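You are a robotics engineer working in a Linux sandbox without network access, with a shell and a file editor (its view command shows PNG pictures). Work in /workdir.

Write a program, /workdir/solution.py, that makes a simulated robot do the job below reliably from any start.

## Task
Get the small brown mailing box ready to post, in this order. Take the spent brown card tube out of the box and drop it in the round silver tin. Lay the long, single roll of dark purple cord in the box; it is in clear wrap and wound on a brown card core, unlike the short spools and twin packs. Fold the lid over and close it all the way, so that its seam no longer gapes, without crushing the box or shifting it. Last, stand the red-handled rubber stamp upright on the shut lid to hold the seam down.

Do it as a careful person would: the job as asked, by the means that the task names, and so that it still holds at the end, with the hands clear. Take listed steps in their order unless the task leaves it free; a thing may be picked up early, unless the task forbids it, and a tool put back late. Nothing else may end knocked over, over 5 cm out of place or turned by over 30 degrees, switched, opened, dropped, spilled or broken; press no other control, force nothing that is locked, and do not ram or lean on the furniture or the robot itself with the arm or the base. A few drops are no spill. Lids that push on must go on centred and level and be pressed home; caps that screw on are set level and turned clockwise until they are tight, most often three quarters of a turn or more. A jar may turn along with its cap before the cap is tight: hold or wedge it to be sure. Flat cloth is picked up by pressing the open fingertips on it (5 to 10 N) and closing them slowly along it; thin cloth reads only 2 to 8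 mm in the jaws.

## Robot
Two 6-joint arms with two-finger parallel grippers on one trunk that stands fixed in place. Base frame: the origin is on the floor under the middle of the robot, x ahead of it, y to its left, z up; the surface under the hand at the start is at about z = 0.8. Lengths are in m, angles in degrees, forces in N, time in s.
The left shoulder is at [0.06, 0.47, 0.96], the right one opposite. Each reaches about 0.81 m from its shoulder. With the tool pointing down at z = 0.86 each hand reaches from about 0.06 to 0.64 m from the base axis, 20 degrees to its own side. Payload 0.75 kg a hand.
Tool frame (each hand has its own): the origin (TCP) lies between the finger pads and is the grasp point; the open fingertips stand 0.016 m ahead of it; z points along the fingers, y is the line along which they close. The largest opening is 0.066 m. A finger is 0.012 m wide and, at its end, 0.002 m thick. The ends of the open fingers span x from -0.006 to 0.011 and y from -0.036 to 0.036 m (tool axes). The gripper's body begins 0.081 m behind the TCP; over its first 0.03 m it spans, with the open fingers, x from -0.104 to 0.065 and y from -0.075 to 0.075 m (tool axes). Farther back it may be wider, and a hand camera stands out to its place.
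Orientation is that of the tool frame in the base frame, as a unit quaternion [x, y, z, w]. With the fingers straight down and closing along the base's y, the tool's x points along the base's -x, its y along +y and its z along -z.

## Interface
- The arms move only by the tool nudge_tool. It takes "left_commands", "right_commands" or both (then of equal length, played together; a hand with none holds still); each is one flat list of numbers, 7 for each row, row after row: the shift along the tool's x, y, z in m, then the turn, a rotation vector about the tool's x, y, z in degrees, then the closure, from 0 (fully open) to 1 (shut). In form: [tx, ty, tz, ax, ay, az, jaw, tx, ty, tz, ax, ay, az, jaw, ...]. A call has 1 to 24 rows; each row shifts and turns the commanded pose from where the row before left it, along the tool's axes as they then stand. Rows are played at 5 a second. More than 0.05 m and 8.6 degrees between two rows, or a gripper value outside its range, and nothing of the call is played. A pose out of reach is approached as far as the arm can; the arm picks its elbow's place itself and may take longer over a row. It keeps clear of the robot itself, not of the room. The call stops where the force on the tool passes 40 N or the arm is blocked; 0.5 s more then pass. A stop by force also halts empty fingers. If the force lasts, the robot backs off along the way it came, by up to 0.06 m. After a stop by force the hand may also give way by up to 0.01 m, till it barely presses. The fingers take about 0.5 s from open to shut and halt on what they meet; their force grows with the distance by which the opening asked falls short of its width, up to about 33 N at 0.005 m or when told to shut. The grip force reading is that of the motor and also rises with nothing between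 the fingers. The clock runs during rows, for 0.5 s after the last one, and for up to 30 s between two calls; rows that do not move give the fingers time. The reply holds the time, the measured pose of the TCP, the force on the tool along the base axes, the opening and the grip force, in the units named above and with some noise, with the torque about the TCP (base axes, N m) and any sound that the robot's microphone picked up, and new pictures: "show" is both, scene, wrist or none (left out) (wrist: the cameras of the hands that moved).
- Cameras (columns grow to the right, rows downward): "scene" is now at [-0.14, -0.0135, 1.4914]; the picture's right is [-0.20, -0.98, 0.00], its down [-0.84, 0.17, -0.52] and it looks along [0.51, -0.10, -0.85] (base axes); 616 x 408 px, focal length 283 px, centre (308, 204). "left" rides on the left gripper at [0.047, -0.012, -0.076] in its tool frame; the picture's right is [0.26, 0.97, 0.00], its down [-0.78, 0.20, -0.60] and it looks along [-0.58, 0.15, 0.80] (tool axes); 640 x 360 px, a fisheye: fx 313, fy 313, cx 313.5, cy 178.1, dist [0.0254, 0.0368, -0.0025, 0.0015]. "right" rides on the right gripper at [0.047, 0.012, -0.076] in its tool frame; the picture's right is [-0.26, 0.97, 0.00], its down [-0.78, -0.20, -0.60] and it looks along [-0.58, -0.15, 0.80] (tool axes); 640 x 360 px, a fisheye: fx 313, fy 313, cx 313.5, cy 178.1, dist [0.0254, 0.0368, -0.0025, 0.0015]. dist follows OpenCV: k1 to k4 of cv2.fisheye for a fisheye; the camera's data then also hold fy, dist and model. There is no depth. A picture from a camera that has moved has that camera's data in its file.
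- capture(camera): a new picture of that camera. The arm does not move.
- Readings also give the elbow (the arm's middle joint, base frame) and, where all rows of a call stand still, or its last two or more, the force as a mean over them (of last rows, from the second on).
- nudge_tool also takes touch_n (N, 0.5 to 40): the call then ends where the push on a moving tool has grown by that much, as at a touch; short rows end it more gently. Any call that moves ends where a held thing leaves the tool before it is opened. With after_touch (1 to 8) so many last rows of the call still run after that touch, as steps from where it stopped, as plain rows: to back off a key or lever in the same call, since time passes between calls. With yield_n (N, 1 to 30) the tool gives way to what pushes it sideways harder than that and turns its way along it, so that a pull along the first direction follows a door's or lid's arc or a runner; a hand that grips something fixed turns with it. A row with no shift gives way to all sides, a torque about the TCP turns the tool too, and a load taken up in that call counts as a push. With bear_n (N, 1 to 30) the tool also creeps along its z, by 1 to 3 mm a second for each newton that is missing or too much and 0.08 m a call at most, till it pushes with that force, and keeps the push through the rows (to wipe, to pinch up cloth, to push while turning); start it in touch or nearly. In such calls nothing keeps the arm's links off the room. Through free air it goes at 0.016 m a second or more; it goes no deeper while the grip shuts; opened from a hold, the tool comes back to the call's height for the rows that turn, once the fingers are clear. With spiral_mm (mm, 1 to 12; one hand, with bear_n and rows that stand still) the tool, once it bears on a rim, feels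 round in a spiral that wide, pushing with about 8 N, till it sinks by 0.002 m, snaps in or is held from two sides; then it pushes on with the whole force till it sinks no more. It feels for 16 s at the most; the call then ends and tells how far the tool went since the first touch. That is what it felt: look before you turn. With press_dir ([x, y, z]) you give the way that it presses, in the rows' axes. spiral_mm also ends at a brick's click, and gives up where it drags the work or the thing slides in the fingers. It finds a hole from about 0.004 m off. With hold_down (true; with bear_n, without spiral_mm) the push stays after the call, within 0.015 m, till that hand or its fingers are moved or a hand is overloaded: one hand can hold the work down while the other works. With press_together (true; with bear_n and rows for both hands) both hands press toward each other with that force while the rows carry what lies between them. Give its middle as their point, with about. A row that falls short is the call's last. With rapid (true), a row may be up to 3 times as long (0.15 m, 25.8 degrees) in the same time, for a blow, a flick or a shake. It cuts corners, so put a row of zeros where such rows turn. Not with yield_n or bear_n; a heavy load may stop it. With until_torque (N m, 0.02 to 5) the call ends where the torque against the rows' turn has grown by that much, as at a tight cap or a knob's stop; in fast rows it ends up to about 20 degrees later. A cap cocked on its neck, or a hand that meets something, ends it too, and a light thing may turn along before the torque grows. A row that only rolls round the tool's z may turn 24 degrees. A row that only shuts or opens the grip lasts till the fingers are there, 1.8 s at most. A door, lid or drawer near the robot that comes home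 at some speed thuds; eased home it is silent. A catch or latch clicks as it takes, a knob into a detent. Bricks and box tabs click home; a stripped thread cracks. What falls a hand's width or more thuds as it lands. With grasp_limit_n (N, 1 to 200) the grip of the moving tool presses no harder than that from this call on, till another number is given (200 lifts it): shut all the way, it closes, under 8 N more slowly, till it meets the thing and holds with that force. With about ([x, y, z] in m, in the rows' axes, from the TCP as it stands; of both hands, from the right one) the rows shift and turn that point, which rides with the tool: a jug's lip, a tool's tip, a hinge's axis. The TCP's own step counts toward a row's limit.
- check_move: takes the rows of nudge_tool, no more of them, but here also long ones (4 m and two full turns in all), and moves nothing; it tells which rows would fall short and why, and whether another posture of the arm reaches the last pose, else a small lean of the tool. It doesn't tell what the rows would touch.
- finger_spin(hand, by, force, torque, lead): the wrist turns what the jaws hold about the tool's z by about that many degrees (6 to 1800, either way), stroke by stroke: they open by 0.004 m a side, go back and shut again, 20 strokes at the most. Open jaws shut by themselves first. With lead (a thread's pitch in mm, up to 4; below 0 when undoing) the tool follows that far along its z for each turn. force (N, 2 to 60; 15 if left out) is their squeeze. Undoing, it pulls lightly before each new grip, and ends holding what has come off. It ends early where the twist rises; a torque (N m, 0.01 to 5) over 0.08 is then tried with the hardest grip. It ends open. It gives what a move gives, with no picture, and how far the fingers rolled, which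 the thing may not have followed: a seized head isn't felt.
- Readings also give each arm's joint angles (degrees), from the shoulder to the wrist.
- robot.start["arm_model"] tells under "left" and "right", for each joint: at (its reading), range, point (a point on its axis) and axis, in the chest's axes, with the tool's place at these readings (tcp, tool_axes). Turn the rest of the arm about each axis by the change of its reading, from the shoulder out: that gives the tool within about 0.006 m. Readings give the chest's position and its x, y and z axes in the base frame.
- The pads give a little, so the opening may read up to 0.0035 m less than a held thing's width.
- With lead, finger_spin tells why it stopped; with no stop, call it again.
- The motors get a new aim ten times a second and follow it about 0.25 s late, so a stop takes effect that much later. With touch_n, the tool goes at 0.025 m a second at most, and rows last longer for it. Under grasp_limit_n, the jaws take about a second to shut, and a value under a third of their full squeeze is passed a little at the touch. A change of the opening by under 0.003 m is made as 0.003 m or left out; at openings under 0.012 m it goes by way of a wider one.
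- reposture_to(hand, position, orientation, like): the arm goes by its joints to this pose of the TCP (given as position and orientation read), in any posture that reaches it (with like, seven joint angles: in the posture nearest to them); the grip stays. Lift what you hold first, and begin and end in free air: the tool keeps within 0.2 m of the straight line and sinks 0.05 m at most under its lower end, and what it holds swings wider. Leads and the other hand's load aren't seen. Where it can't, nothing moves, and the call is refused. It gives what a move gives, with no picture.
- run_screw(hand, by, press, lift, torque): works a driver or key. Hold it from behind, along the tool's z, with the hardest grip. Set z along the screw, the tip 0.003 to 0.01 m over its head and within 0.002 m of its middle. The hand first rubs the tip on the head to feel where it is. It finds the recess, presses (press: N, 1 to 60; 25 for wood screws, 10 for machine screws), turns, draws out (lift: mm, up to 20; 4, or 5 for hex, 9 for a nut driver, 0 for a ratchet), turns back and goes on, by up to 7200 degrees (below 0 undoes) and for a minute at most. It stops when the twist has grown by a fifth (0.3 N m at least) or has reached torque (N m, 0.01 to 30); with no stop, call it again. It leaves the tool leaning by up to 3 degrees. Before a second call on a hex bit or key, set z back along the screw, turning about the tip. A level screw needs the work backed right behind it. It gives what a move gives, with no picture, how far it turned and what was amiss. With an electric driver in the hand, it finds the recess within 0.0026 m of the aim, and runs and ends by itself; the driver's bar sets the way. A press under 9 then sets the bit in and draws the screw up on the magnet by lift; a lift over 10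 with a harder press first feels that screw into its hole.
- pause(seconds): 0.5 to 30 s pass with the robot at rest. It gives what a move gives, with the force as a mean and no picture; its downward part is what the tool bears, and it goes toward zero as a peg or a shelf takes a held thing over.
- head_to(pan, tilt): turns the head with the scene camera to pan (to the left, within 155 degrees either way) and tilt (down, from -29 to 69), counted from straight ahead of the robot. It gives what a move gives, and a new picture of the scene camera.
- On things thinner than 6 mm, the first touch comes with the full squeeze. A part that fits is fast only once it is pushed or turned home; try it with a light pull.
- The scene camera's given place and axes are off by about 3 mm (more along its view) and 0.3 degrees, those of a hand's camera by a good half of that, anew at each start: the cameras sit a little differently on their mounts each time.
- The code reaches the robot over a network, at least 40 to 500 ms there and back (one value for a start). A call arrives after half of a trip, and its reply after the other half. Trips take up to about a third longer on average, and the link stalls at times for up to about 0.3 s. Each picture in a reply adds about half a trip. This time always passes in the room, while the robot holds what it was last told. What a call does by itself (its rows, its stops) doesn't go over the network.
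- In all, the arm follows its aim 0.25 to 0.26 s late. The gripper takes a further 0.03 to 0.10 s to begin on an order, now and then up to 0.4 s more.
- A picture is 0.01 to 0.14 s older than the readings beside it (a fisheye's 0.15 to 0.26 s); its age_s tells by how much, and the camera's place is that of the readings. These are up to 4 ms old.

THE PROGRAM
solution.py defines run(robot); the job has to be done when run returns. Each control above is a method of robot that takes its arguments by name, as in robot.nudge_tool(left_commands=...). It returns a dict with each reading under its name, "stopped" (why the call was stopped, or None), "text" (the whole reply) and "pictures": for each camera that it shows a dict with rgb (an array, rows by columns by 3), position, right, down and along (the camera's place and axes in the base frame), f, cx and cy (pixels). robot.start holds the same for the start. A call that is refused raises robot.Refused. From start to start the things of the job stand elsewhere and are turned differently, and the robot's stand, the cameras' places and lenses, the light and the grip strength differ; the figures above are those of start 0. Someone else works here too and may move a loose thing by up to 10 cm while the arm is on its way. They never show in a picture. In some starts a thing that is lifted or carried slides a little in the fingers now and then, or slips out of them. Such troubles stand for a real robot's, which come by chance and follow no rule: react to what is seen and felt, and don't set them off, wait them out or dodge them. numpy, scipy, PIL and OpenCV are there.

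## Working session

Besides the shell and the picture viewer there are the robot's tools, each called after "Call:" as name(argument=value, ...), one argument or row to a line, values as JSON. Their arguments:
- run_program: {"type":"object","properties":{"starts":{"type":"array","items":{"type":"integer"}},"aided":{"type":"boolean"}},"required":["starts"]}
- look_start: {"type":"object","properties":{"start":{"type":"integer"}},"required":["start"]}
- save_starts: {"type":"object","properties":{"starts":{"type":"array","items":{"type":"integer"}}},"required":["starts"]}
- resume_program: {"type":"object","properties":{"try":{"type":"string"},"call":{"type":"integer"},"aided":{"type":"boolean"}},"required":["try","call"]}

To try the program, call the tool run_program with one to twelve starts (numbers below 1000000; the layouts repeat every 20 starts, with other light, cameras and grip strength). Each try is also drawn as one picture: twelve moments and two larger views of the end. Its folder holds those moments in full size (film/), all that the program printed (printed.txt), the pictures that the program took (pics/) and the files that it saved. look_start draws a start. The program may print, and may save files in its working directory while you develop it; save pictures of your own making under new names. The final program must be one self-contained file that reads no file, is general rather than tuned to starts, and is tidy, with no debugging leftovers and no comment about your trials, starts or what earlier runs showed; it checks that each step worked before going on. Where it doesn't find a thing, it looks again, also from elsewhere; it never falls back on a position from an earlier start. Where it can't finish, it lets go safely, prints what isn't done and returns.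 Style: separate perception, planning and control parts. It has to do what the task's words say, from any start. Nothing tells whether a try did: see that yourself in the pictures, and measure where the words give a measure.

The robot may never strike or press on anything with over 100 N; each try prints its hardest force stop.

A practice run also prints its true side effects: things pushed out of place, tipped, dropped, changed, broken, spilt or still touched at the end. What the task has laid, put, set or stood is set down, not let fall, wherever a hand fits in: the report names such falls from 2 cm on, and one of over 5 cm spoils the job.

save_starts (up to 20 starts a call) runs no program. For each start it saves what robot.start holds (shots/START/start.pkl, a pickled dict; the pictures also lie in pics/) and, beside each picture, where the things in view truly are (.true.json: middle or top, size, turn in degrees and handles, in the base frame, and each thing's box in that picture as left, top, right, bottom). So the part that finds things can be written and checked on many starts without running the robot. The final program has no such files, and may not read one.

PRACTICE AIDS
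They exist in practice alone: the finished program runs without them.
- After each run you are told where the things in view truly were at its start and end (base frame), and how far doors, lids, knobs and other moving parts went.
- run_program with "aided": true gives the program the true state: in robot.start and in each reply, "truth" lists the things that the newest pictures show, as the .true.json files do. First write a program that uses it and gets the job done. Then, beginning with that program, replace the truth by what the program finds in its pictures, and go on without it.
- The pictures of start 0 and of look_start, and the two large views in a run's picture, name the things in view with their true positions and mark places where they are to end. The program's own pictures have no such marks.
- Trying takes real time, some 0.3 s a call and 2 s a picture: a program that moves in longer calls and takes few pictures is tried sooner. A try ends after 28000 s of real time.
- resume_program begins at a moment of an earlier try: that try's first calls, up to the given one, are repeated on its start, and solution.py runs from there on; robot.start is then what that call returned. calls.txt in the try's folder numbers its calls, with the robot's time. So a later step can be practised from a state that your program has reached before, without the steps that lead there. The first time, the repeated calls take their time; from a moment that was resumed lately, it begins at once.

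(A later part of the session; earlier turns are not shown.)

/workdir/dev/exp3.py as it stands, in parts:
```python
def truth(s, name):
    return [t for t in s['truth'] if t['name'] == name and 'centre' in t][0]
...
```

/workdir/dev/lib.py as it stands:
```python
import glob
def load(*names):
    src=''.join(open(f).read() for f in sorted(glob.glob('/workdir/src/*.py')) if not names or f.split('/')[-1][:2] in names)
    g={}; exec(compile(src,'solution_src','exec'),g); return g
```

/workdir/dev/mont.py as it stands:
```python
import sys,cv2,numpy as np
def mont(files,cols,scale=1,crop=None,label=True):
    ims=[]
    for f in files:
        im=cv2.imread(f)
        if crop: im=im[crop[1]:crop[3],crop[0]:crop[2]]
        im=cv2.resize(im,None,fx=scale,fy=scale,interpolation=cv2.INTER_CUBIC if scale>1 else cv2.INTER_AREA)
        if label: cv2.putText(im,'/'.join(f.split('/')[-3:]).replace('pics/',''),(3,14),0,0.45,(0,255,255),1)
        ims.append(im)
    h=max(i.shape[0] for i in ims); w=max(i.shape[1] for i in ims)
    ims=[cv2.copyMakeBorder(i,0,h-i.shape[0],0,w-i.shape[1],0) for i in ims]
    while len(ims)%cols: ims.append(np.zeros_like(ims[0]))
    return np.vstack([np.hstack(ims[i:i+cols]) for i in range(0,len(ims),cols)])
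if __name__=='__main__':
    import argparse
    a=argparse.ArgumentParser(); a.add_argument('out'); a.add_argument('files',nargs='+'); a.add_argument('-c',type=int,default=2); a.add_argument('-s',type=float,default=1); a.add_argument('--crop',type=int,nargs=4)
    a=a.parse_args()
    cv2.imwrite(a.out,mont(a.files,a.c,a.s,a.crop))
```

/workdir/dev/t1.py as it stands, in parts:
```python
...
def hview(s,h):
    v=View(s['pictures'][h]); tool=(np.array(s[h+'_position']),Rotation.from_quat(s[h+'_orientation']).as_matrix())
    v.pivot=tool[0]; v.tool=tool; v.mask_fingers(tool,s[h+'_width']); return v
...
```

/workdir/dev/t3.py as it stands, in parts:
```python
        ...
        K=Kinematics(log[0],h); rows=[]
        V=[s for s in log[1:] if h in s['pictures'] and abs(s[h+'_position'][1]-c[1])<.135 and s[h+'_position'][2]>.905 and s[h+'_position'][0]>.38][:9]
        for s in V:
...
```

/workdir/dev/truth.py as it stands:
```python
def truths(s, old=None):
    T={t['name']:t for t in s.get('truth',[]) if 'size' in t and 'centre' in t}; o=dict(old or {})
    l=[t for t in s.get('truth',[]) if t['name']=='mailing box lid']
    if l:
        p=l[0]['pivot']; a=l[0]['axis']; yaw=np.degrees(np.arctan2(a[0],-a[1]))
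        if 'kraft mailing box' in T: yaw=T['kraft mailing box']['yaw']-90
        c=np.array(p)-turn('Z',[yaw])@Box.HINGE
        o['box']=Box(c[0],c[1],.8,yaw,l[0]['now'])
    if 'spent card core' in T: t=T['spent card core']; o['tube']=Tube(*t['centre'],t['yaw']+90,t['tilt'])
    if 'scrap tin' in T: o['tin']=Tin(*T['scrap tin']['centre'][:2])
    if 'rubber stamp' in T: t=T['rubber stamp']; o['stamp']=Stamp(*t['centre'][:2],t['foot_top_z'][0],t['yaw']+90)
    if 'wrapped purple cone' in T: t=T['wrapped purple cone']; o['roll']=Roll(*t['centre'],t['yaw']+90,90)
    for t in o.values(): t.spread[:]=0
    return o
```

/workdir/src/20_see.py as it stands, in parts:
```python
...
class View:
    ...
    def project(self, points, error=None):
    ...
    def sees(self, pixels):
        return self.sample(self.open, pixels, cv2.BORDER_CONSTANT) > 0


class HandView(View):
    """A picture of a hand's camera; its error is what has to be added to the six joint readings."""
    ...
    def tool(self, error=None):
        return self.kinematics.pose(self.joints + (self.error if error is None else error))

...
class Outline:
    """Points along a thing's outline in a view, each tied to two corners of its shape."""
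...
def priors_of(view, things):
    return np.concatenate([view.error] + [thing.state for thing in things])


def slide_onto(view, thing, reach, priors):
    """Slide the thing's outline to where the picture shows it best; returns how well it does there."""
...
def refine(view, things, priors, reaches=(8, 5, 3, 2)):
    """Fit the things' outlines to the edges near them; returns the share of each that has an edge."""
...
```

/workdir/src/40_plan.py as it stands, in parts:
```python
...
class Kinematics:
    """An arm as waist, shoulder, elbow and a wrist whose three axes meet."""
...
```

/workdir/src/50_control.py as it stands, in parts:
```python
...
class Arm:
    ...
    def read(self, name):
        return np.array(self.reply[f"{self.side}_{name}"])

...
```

View /workdir/runs/007_start0/film.png

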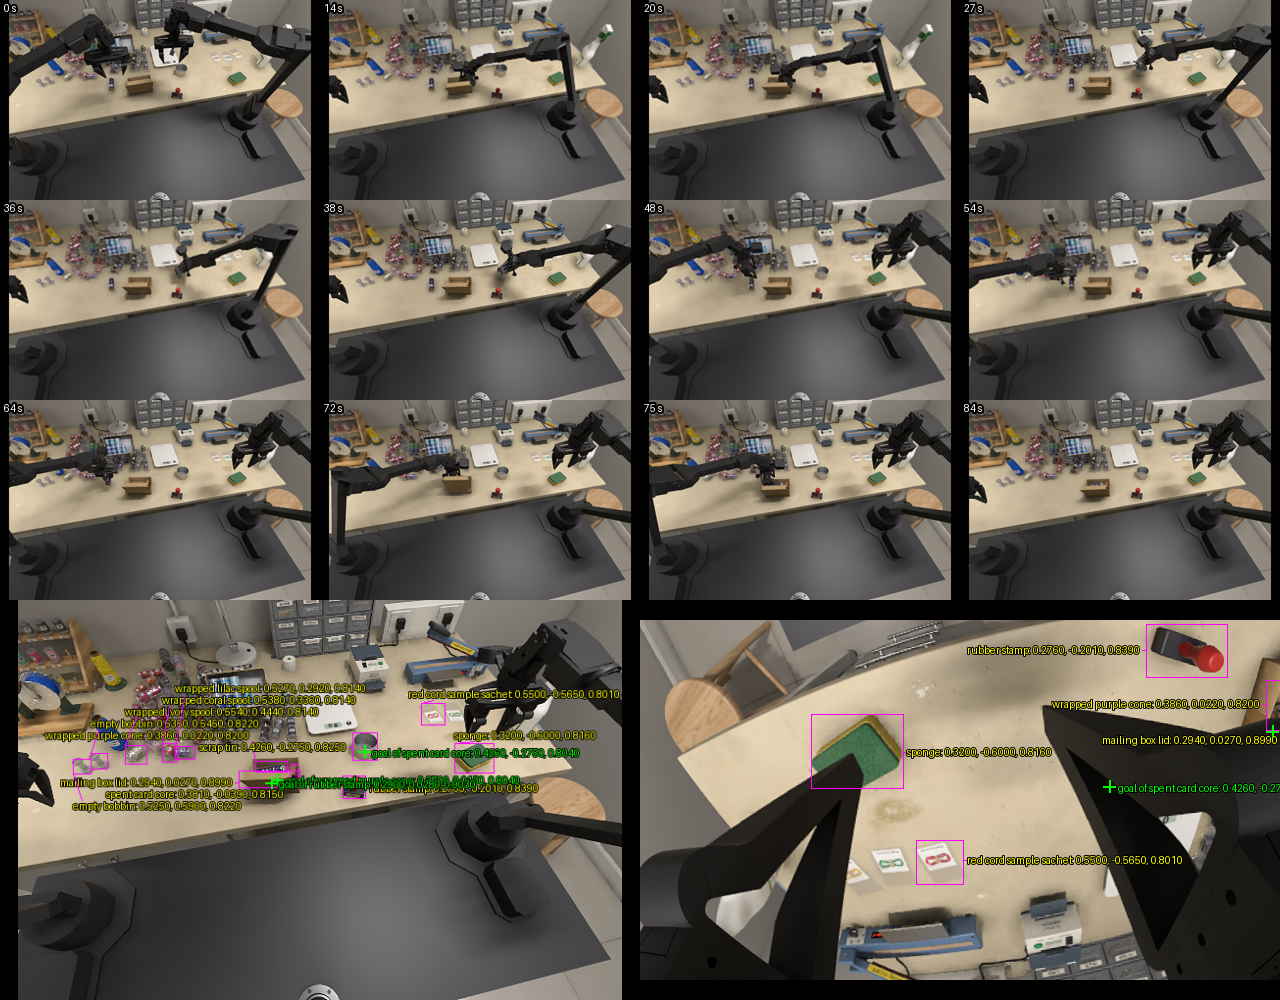

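```bash
cd /workdir && P=runs/007_start0/pics; python3 dev/mont.py dev/m.png $P/004_right.png $P/007_right.png $P/009_right.png $P/010_right.png $P/012_right.png $P/015_right.png $P/023_left.png $P/026_left.png $P/029_left.png $P/030_left.png $P/034_left.png $P/035_left.png -c 3; cat runs/007_start0/calls.txt | cut -c1-150 | head -20
```

```text
1 4.3 s nudge_tool
2 8.7 s nudge_tool
3 9.5 s nudge_tool
4 10.8 s nudge_tool
5 12.8 s nudge_tool
6 14.2 s nudge_tool
7 16.1 s nudge_tool
8 20.0 s nudge_tool
9 22.0 s nudge_tool
10 26.4 s nudge_tool
11 27.4 s nudge_tool
12 29.7 s nudge_tool
13 35.6 s nudge_tool
14 37.8 s nudge_tool
15 38.9 s nudge_tool
16 42.9 s nudge_tool
17 47.4 s nudge_tool
18 48.2 s nudge_tool
19 52.8 s nudge_tool
20 53.6 s nudge_tool
```

View /workdir/dev/m.png

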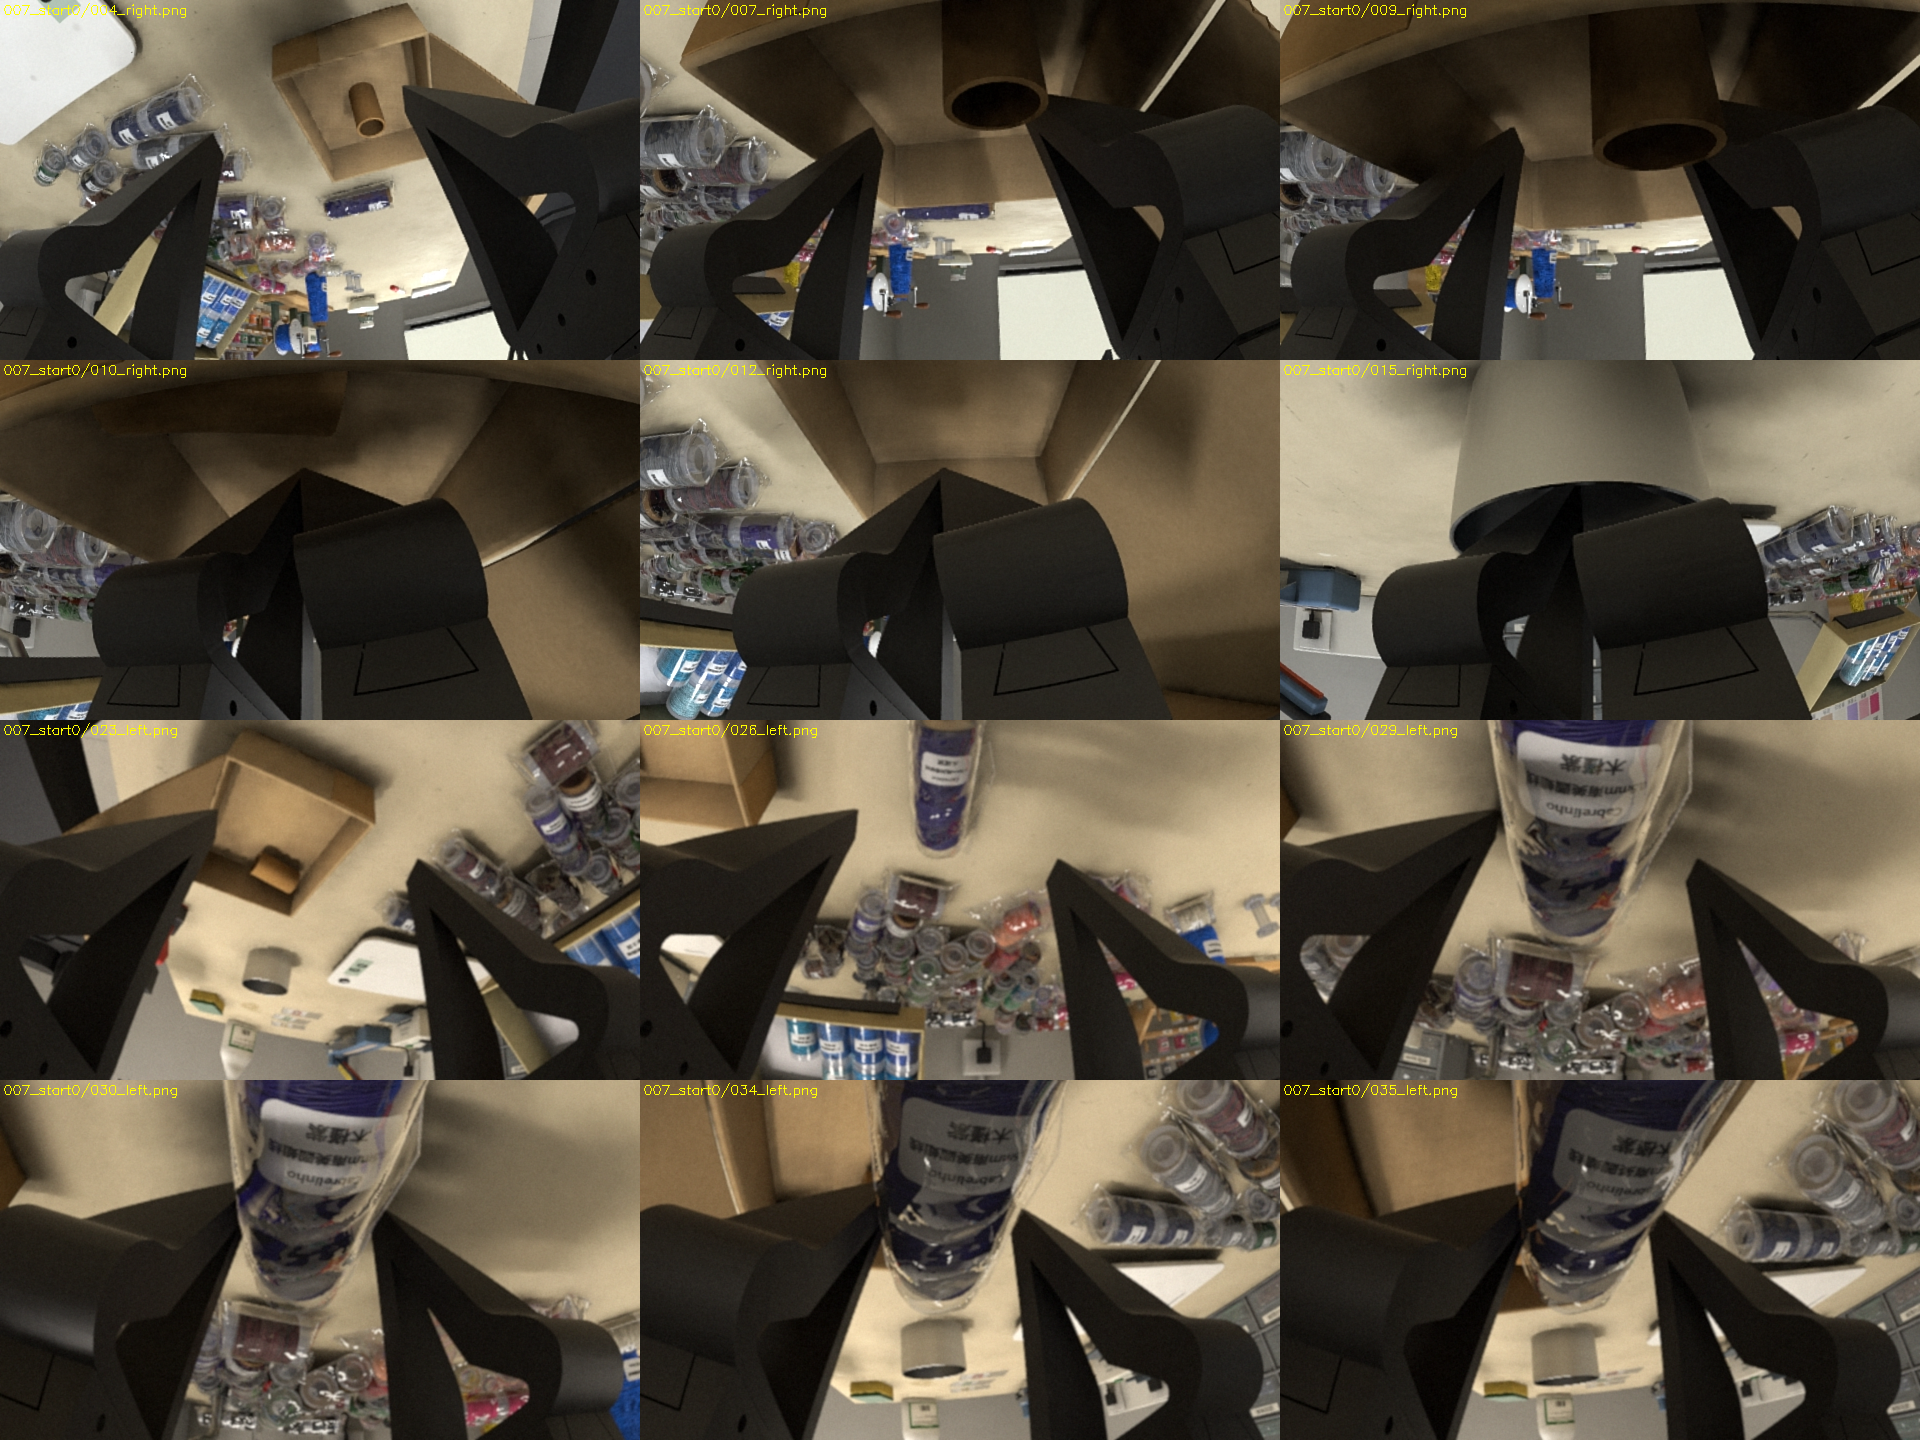

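```bash
cd /workdir && cat > dev/v.py <<'E'
import sys,pickle,time; sys.path.insert(0,'/workdir/dev')
from lib import load; globals().update(load()); exec(open('/workdir/dev/truth.py').read())
np.set_printoptions(suppress=True,linewidth=200)
def reading(s,h): return np.array(s[h+'_position']),Rotation.from_quat(s[h+'_orientation']).as_matrix()
def hview(log,s,h,offsets=np.zeros(6)):
    v=HandView(s['pictures'][h],Kinematics(log[0],h),reading(s,h),np.array(offsets,float),s[h+'_width']); v.rgb=s['pictures'][h]['rgb']; return v
def draw(v,things,z=1.5,pts=(),text=''):
    im=cv2.resize(v.rgb[...,::-1],None,fx=z,fy=z,interpolation=cv2.INTER_CUBIC)
    dot=lambda q,c,r=3: cv2.circle(im,tuple(np.round(((q.clip(-999,9999)+.5)*z-.5)*4).astype(int)),r,c,-1,cv2.LINE_AA,2)
    for t in things:
        o=Outline(v,t,4 if v.fisheye else 2); sh=v.sees(o.pixels)
        for q,s_ in zip(o.pixels,sh): dot(q,(0,255,0) if s_ else (0,0,255))
    for p in pts: dot(v.project(np.array(p)),(0,255,255),10)
    cv2.putText(im,text,(4,16),0,.55,(0,255,255),2)
    return im
def sheet(ims,c,f='/workdir/dev/m.png'):
    ims=list(ims); h=max(i.shape[0] for i in ims); w=max(i.shape[1] for i in ims)
    ims=[cv2.copyMakeBorder(i,0,h-i.shape[0],0,w-i.shape[1],0) for i in ims]
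    while len(ims)%c: ims.append(ims[0]*0)
    cv2.imwrite(f,np.vstack([np.hstack(ims[i:i+c]) for i in range(0,len(ims),c)]))
def getlog(r): return pickle.load(open(f'/workdir/runs/{r}/log.pkl','rb'))
E
python3 - <<'E'
import sys; sys.path.insert(0,'dev')
from v import *
log=getlog('007_start0'); T=truths(log[0]); ims=[]
for i,s in enumerate(log):
    if 'truth' in s and i: 
        t=truths(s); print(i,{k:v.state.round(3).tolist() for k,v in t.items() if k in('box','tube','tin')})
for i in (3,5,6,7):
    s=log[i]; v=hview(log,s,'right',[0.6,-1.7,1.6,-0.8,-2.1,6.]); ims.append(draw(v,[T['box'],T['tube']],pts=[v.tool()[0]],text=str(i)))
sheet(ims,2)
E
```

```text
1 {'box': [0.39, 0.0, 0.8, 0.0, 110.0], 'tube': [0.39, 0.0, 0.825, 0.0, 0.0], 'tin': [0.449, -0.274, 0.8, 0.0, 0.0]}
2 {'box': [0.39, 0.0, 0.8, 0.0, 110.0], 'tube': [0.39, 0.0, 0.825, 0.0, 0.0], 'tin': [0.449, -0.274, 0.8, 0.0, 0.0]}
3 {'box': [0.39, 0.0, 0.8, 0.0, 110.0], 'tube': [0.39, 0.0, 0.825, 0.0, 0.0], 'tin': [0.449, -0.274, 0.8, 0.0, 0.0]}
4 {'box': [0.39, 0.0, 0.8, 0.0, 110.0], 'tube': [0.39, 0.0, 0.825, 0.0, 0.0], 'tin': [0.449, -0.274, 0.8, 0.0, 0.0]}
5 {'box': [0.39, 0.0, 0.8, 0.0, 113.4], 'tube': [0.378, -0.04, 0.825, 1.0, 0.0]}
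6 {'box': [0.388, 0.001, 0.8, -3.0, 115.0], 'tube': [0.374, -0.039, 0.825, -2.0, 0.0]}
7 {'box': [0.387, 0.006, 0.8, -5.0, 115.0], 'tube': [0.373, -0.032, 0.827, -3.0, 0.0]}
8 {'box': [0.386, 0.003, 0.8, -10.0, 115.0], 'tube': [0.397, -0.045, 0.816, -21.0, 90.0]}
9 {'box': [0.384, 0.002, 0.8, -11.0, 115.0], 'tube': [0.396, -0.046, 0.816, -21.0, 90.0]}
10 {'box': [0.384, 0.002, 0.8, -11.0, 115.0], 'tube': [0.396, -0.046, 0.816, -21.0, 90.0], 'tin': [0.449, -0.274, 0.8, 0.0, 0.0]}
11 {'box': [0.384, 0.002, 0.8, -11.0, 115.0], 'tube': [0.396, -0.046, 0.816, -21.0, 90.0], 'tin': [0.449, -0.274, 0.8, 0.0, 0.0]}
12 {'box': [0.384, 0.002, 0.8, -11.0, 115.0], 'tube': [0.396, -0.046, 0.816, -21.0, 90.0], 'tin': [0.448, -0.274, 0.8, 0.0, 0.0]}
13 {'box': [0.384, 0.002, 0.8, -11.0, 115.0], 'tube': [0.396, -0.046, 0.816, -21.0, 90.0], 'tin': [0.436, -0.271, 0.8, 0.0, 0.0]}
14 {'box': [0.384, 0.002, 0.8, -11.0, 115.0], 'tube': [0.396, -0.046, 0.816, -21.0, 90.0], 'tin': [0.426, -0.275, 0.8, 0.0, 0.0]}
15 {'box': [0.384, 0.002, 0.8, -11.0, 115.0], 'tube': [0.396, -0.046, 0.816, -21.0, 90.0], 'tin': [0.426, -0.275, 0.8, 0.0, 0.0]}
16 {'box': [0.384, 0.003, 0.8, -10.408, 115.0], 'tube': [0.396, -0.046, 0.816, -21.0, 90.0], 'tin': [0.426, -0.275, 0.8, 0.0, 0.0]}
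17 {'box': [0.384, 0.002, 0.8, -11.0, 115.0], 'tube': [0.396, -0.046, 0.816, -21.0, 90.0]}
18 {'box': [0.384, 0.002, 0.8, -11.0, 115.0], 'tube': [0.396, -0.046, 0.816, -21.0, 90.0]}
19 {'box': [0.384, 0.002, 0.8, -11.0, 115.0], 'tube': [0.396, -0.046, 0.816, -21.0, 90.0]}
20 {'box': [0.384, 0.002, 0.8, -11.0, 115.0], 'tube': [0.396, -0.046, 0.816, -21.0, 90.0]}
21 {'box': [0.384, 0.003, 0.8, -10.408, 115.0], 'tube': [0.396, -0.046, 0.816, -21.0, 90.0]}
22 {'box': [0.384, 0.002, 0.8, -11.0, 115.0], 'tube': [0.396, -0.046, 0.816, -21.0, 90.0]}
23 {'box': [0.384, 0.002, 0.8, -11.0, 115.0], 'tube': [0.396, -0.046, 0.816, -21.0, 90.0]}
24 {'box': [0.384, 0.003, 0.8, -10.408, 115.0], 'tube': [0.396, -0.046, 0.816, -21.0, 90.0]}
25 {'box': [0.384, 0.002, 0.8, -11.0, 115.0], 'tube': [0.396, -0.046, 0.816, -21.0, 90.0]}
26 {'box': [0.384, 0.002, 0.8, -11.0, 115.0], 'tube': [0.396, -0.046, 0.816, -21.0, 90.0]}
27 {'box': [0.394, -0.002, 0.8, -11.0, 115.0], 'tube': [0.4, -0.05, 0.82, -23.0, 99.0]}
28 {'box': [0.385, -0.001, 0.8, -11.0, 115.0], 'tube': [0.395, -0.053, 0.816, -21.0, 90.0]}
29 {'box': [0.37, 0.015, 0.8, -9.0, 115.0], 'tube': [0.381, -0.039, 0.815, -18.0, 90.0]}
30 {'box': [0.37, 0.015, 0.8, -9.0, 115.0], 'tube': [0.381, -0.039, 0.815, -18.0, 90.0]}
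31 {'box': [0.37, 0.015, 0.8, -9.0, 115.0], 'tube': [0.381, -0.039, 0.815, -18.0, 90.0]}
32 {'box': [0.37, 0.015, 0.8, -9.0, 115.0], 'tube': [0.381, -0.039, 0.815, -18.0, 90.0]}
33 {'box': [0.37, 0.015, 0.8, -8.616, 115.0], 'tube': [0.381, -0.039, 0.815, -18.0, 90.0], 'tin': [0.426, -0.275, 0.8, 0.0, 0.0]}Traceback (most recent call last):
  File "<stdin>", line 8, in <module>
  File "/workdir/dev/v.py", line 11, in draw
    o=Outline(v,t,4 if v.fisheye else 2); sh=v.sees(o.pixels)
                       ^^^^^^^^^
ValueError: The truth value of an array with more than one element is ambiguous. Use a.any() or a.all()
```

View /workdir/dev/m.png

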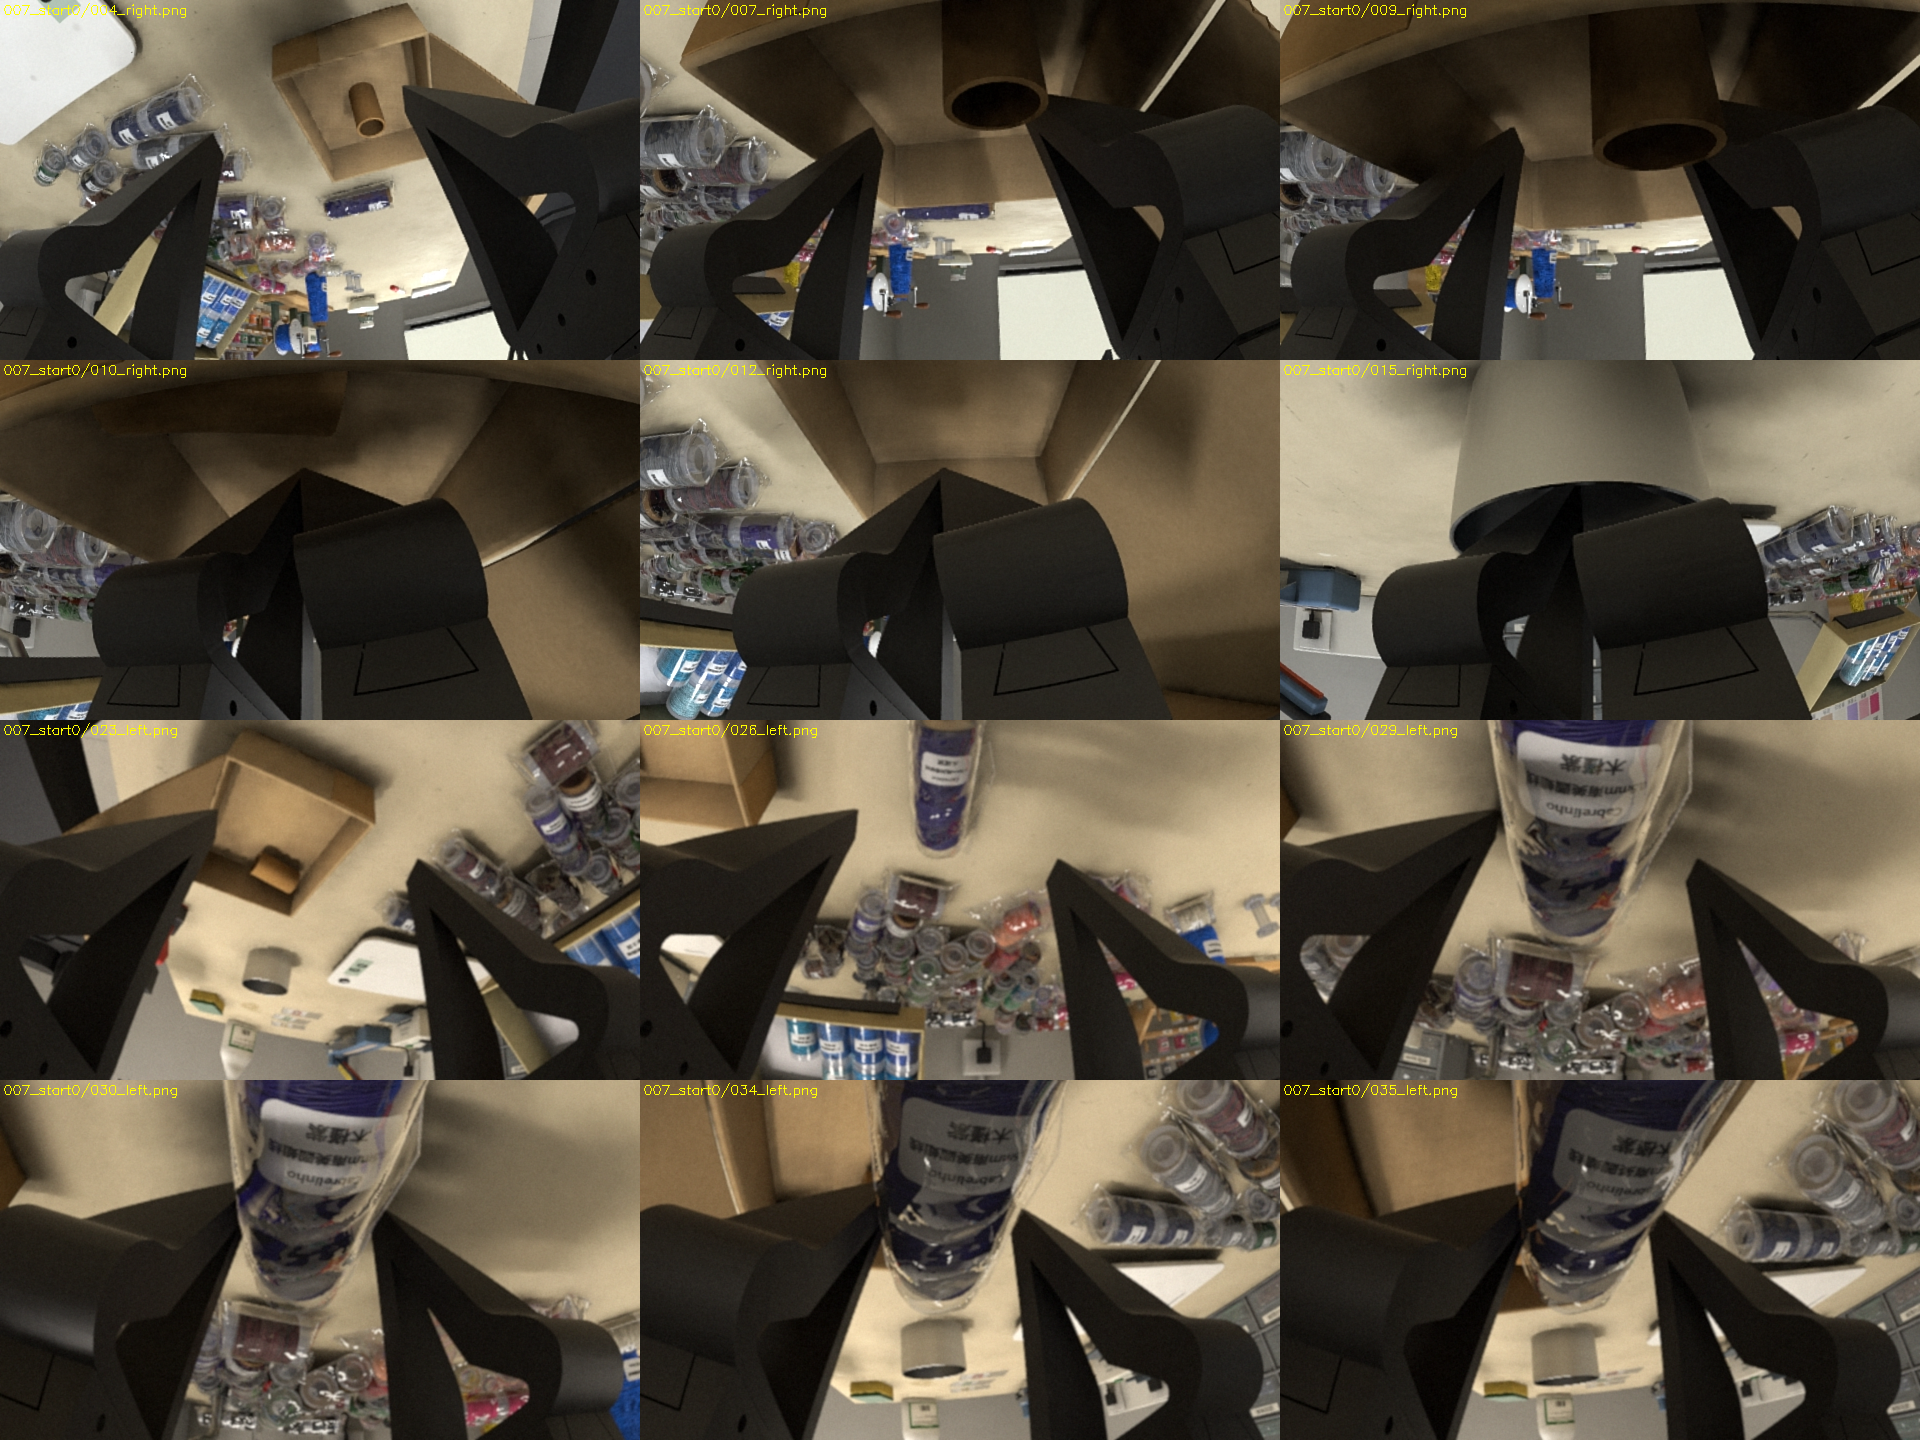

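```bash
cd /workdir && sed -i 's/4 if v.fisheye else 2/2 if v.fisheye is None else 4/' dev/v.py && cat >> dev/v.py <<'E'
def calib(v,things,reach=36):
    best=None
    for roll in range(-8,9,4):
        v.error=np.r_[0.,0,0,0,0,roll]; v.spread=np.array([1.5,1.5,2,2,2,2.])
        sc=slide_onto(v,things[0],reach,priors_of(v,things[:1]))
        if best is None or sc>best[0]: best=(sc,v.error.copy())
    v.error=best[1]; pr=priors_of(v,things); pr[:6]=0; v.spread=np.array([1.5,1.5,2,2,2,4.])
    refine(v,things[:1],pr[:11],(10,8,5)); return refine(v,things,pr)
E
python3 - <<'E'
import sys; sys.path.insert(0,'dev')
from v import *
ims=[]
log=getlog('003_start0'); T=truths(log[0])
for i in (5,9):
    s=log[i]; v=hview(log,s,'right'); q=calib(v,[T['box']]); print(i,q,v.error.round(1)); ims.append(draw(v,[T['box'],T['tube']],z=4,text=str(i))[:620,1000:1960])
log=getlog('006_start0'); T=truths(log[0])
V=[s for s in log[1:] if 'right' in s['pictures']]
for i,c in ((4,(60,1700)),(6,(480,1100))):
    s=V[i]; v=hview(log,s,'right'); q=calib(v,[T['box'],T['tube']]); print(i,q,v.error.round(1)); ims.append(draw(v,[T['box'],T['tube']],z=4,text=str(i))[c[0]:c[0]+620,c[1]-100:c[1]+860])
sheet(ims,2)
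E
```

```text
5 [np.float64(0.7767857142857143)] [ 1.4 -1.1 -1.8 -1.5 -1.7  6.5]
9 [np.float64(0.6666666666666666)] [ 1.2 -0.8 -1.3 -0.8 -1.2  7.5]
4 [np.float64(0.9825581395348837), np.float64(0.9565217391304348)] [ 0.5 -1.7  1.6 -0.2 -2.1  5.4]
6 [np.float64(0.8950617283950617), np.float64(0.9591836734693877)] [ 0.3 -1.3  1.1 -0.9 -1.7  5.9]
```

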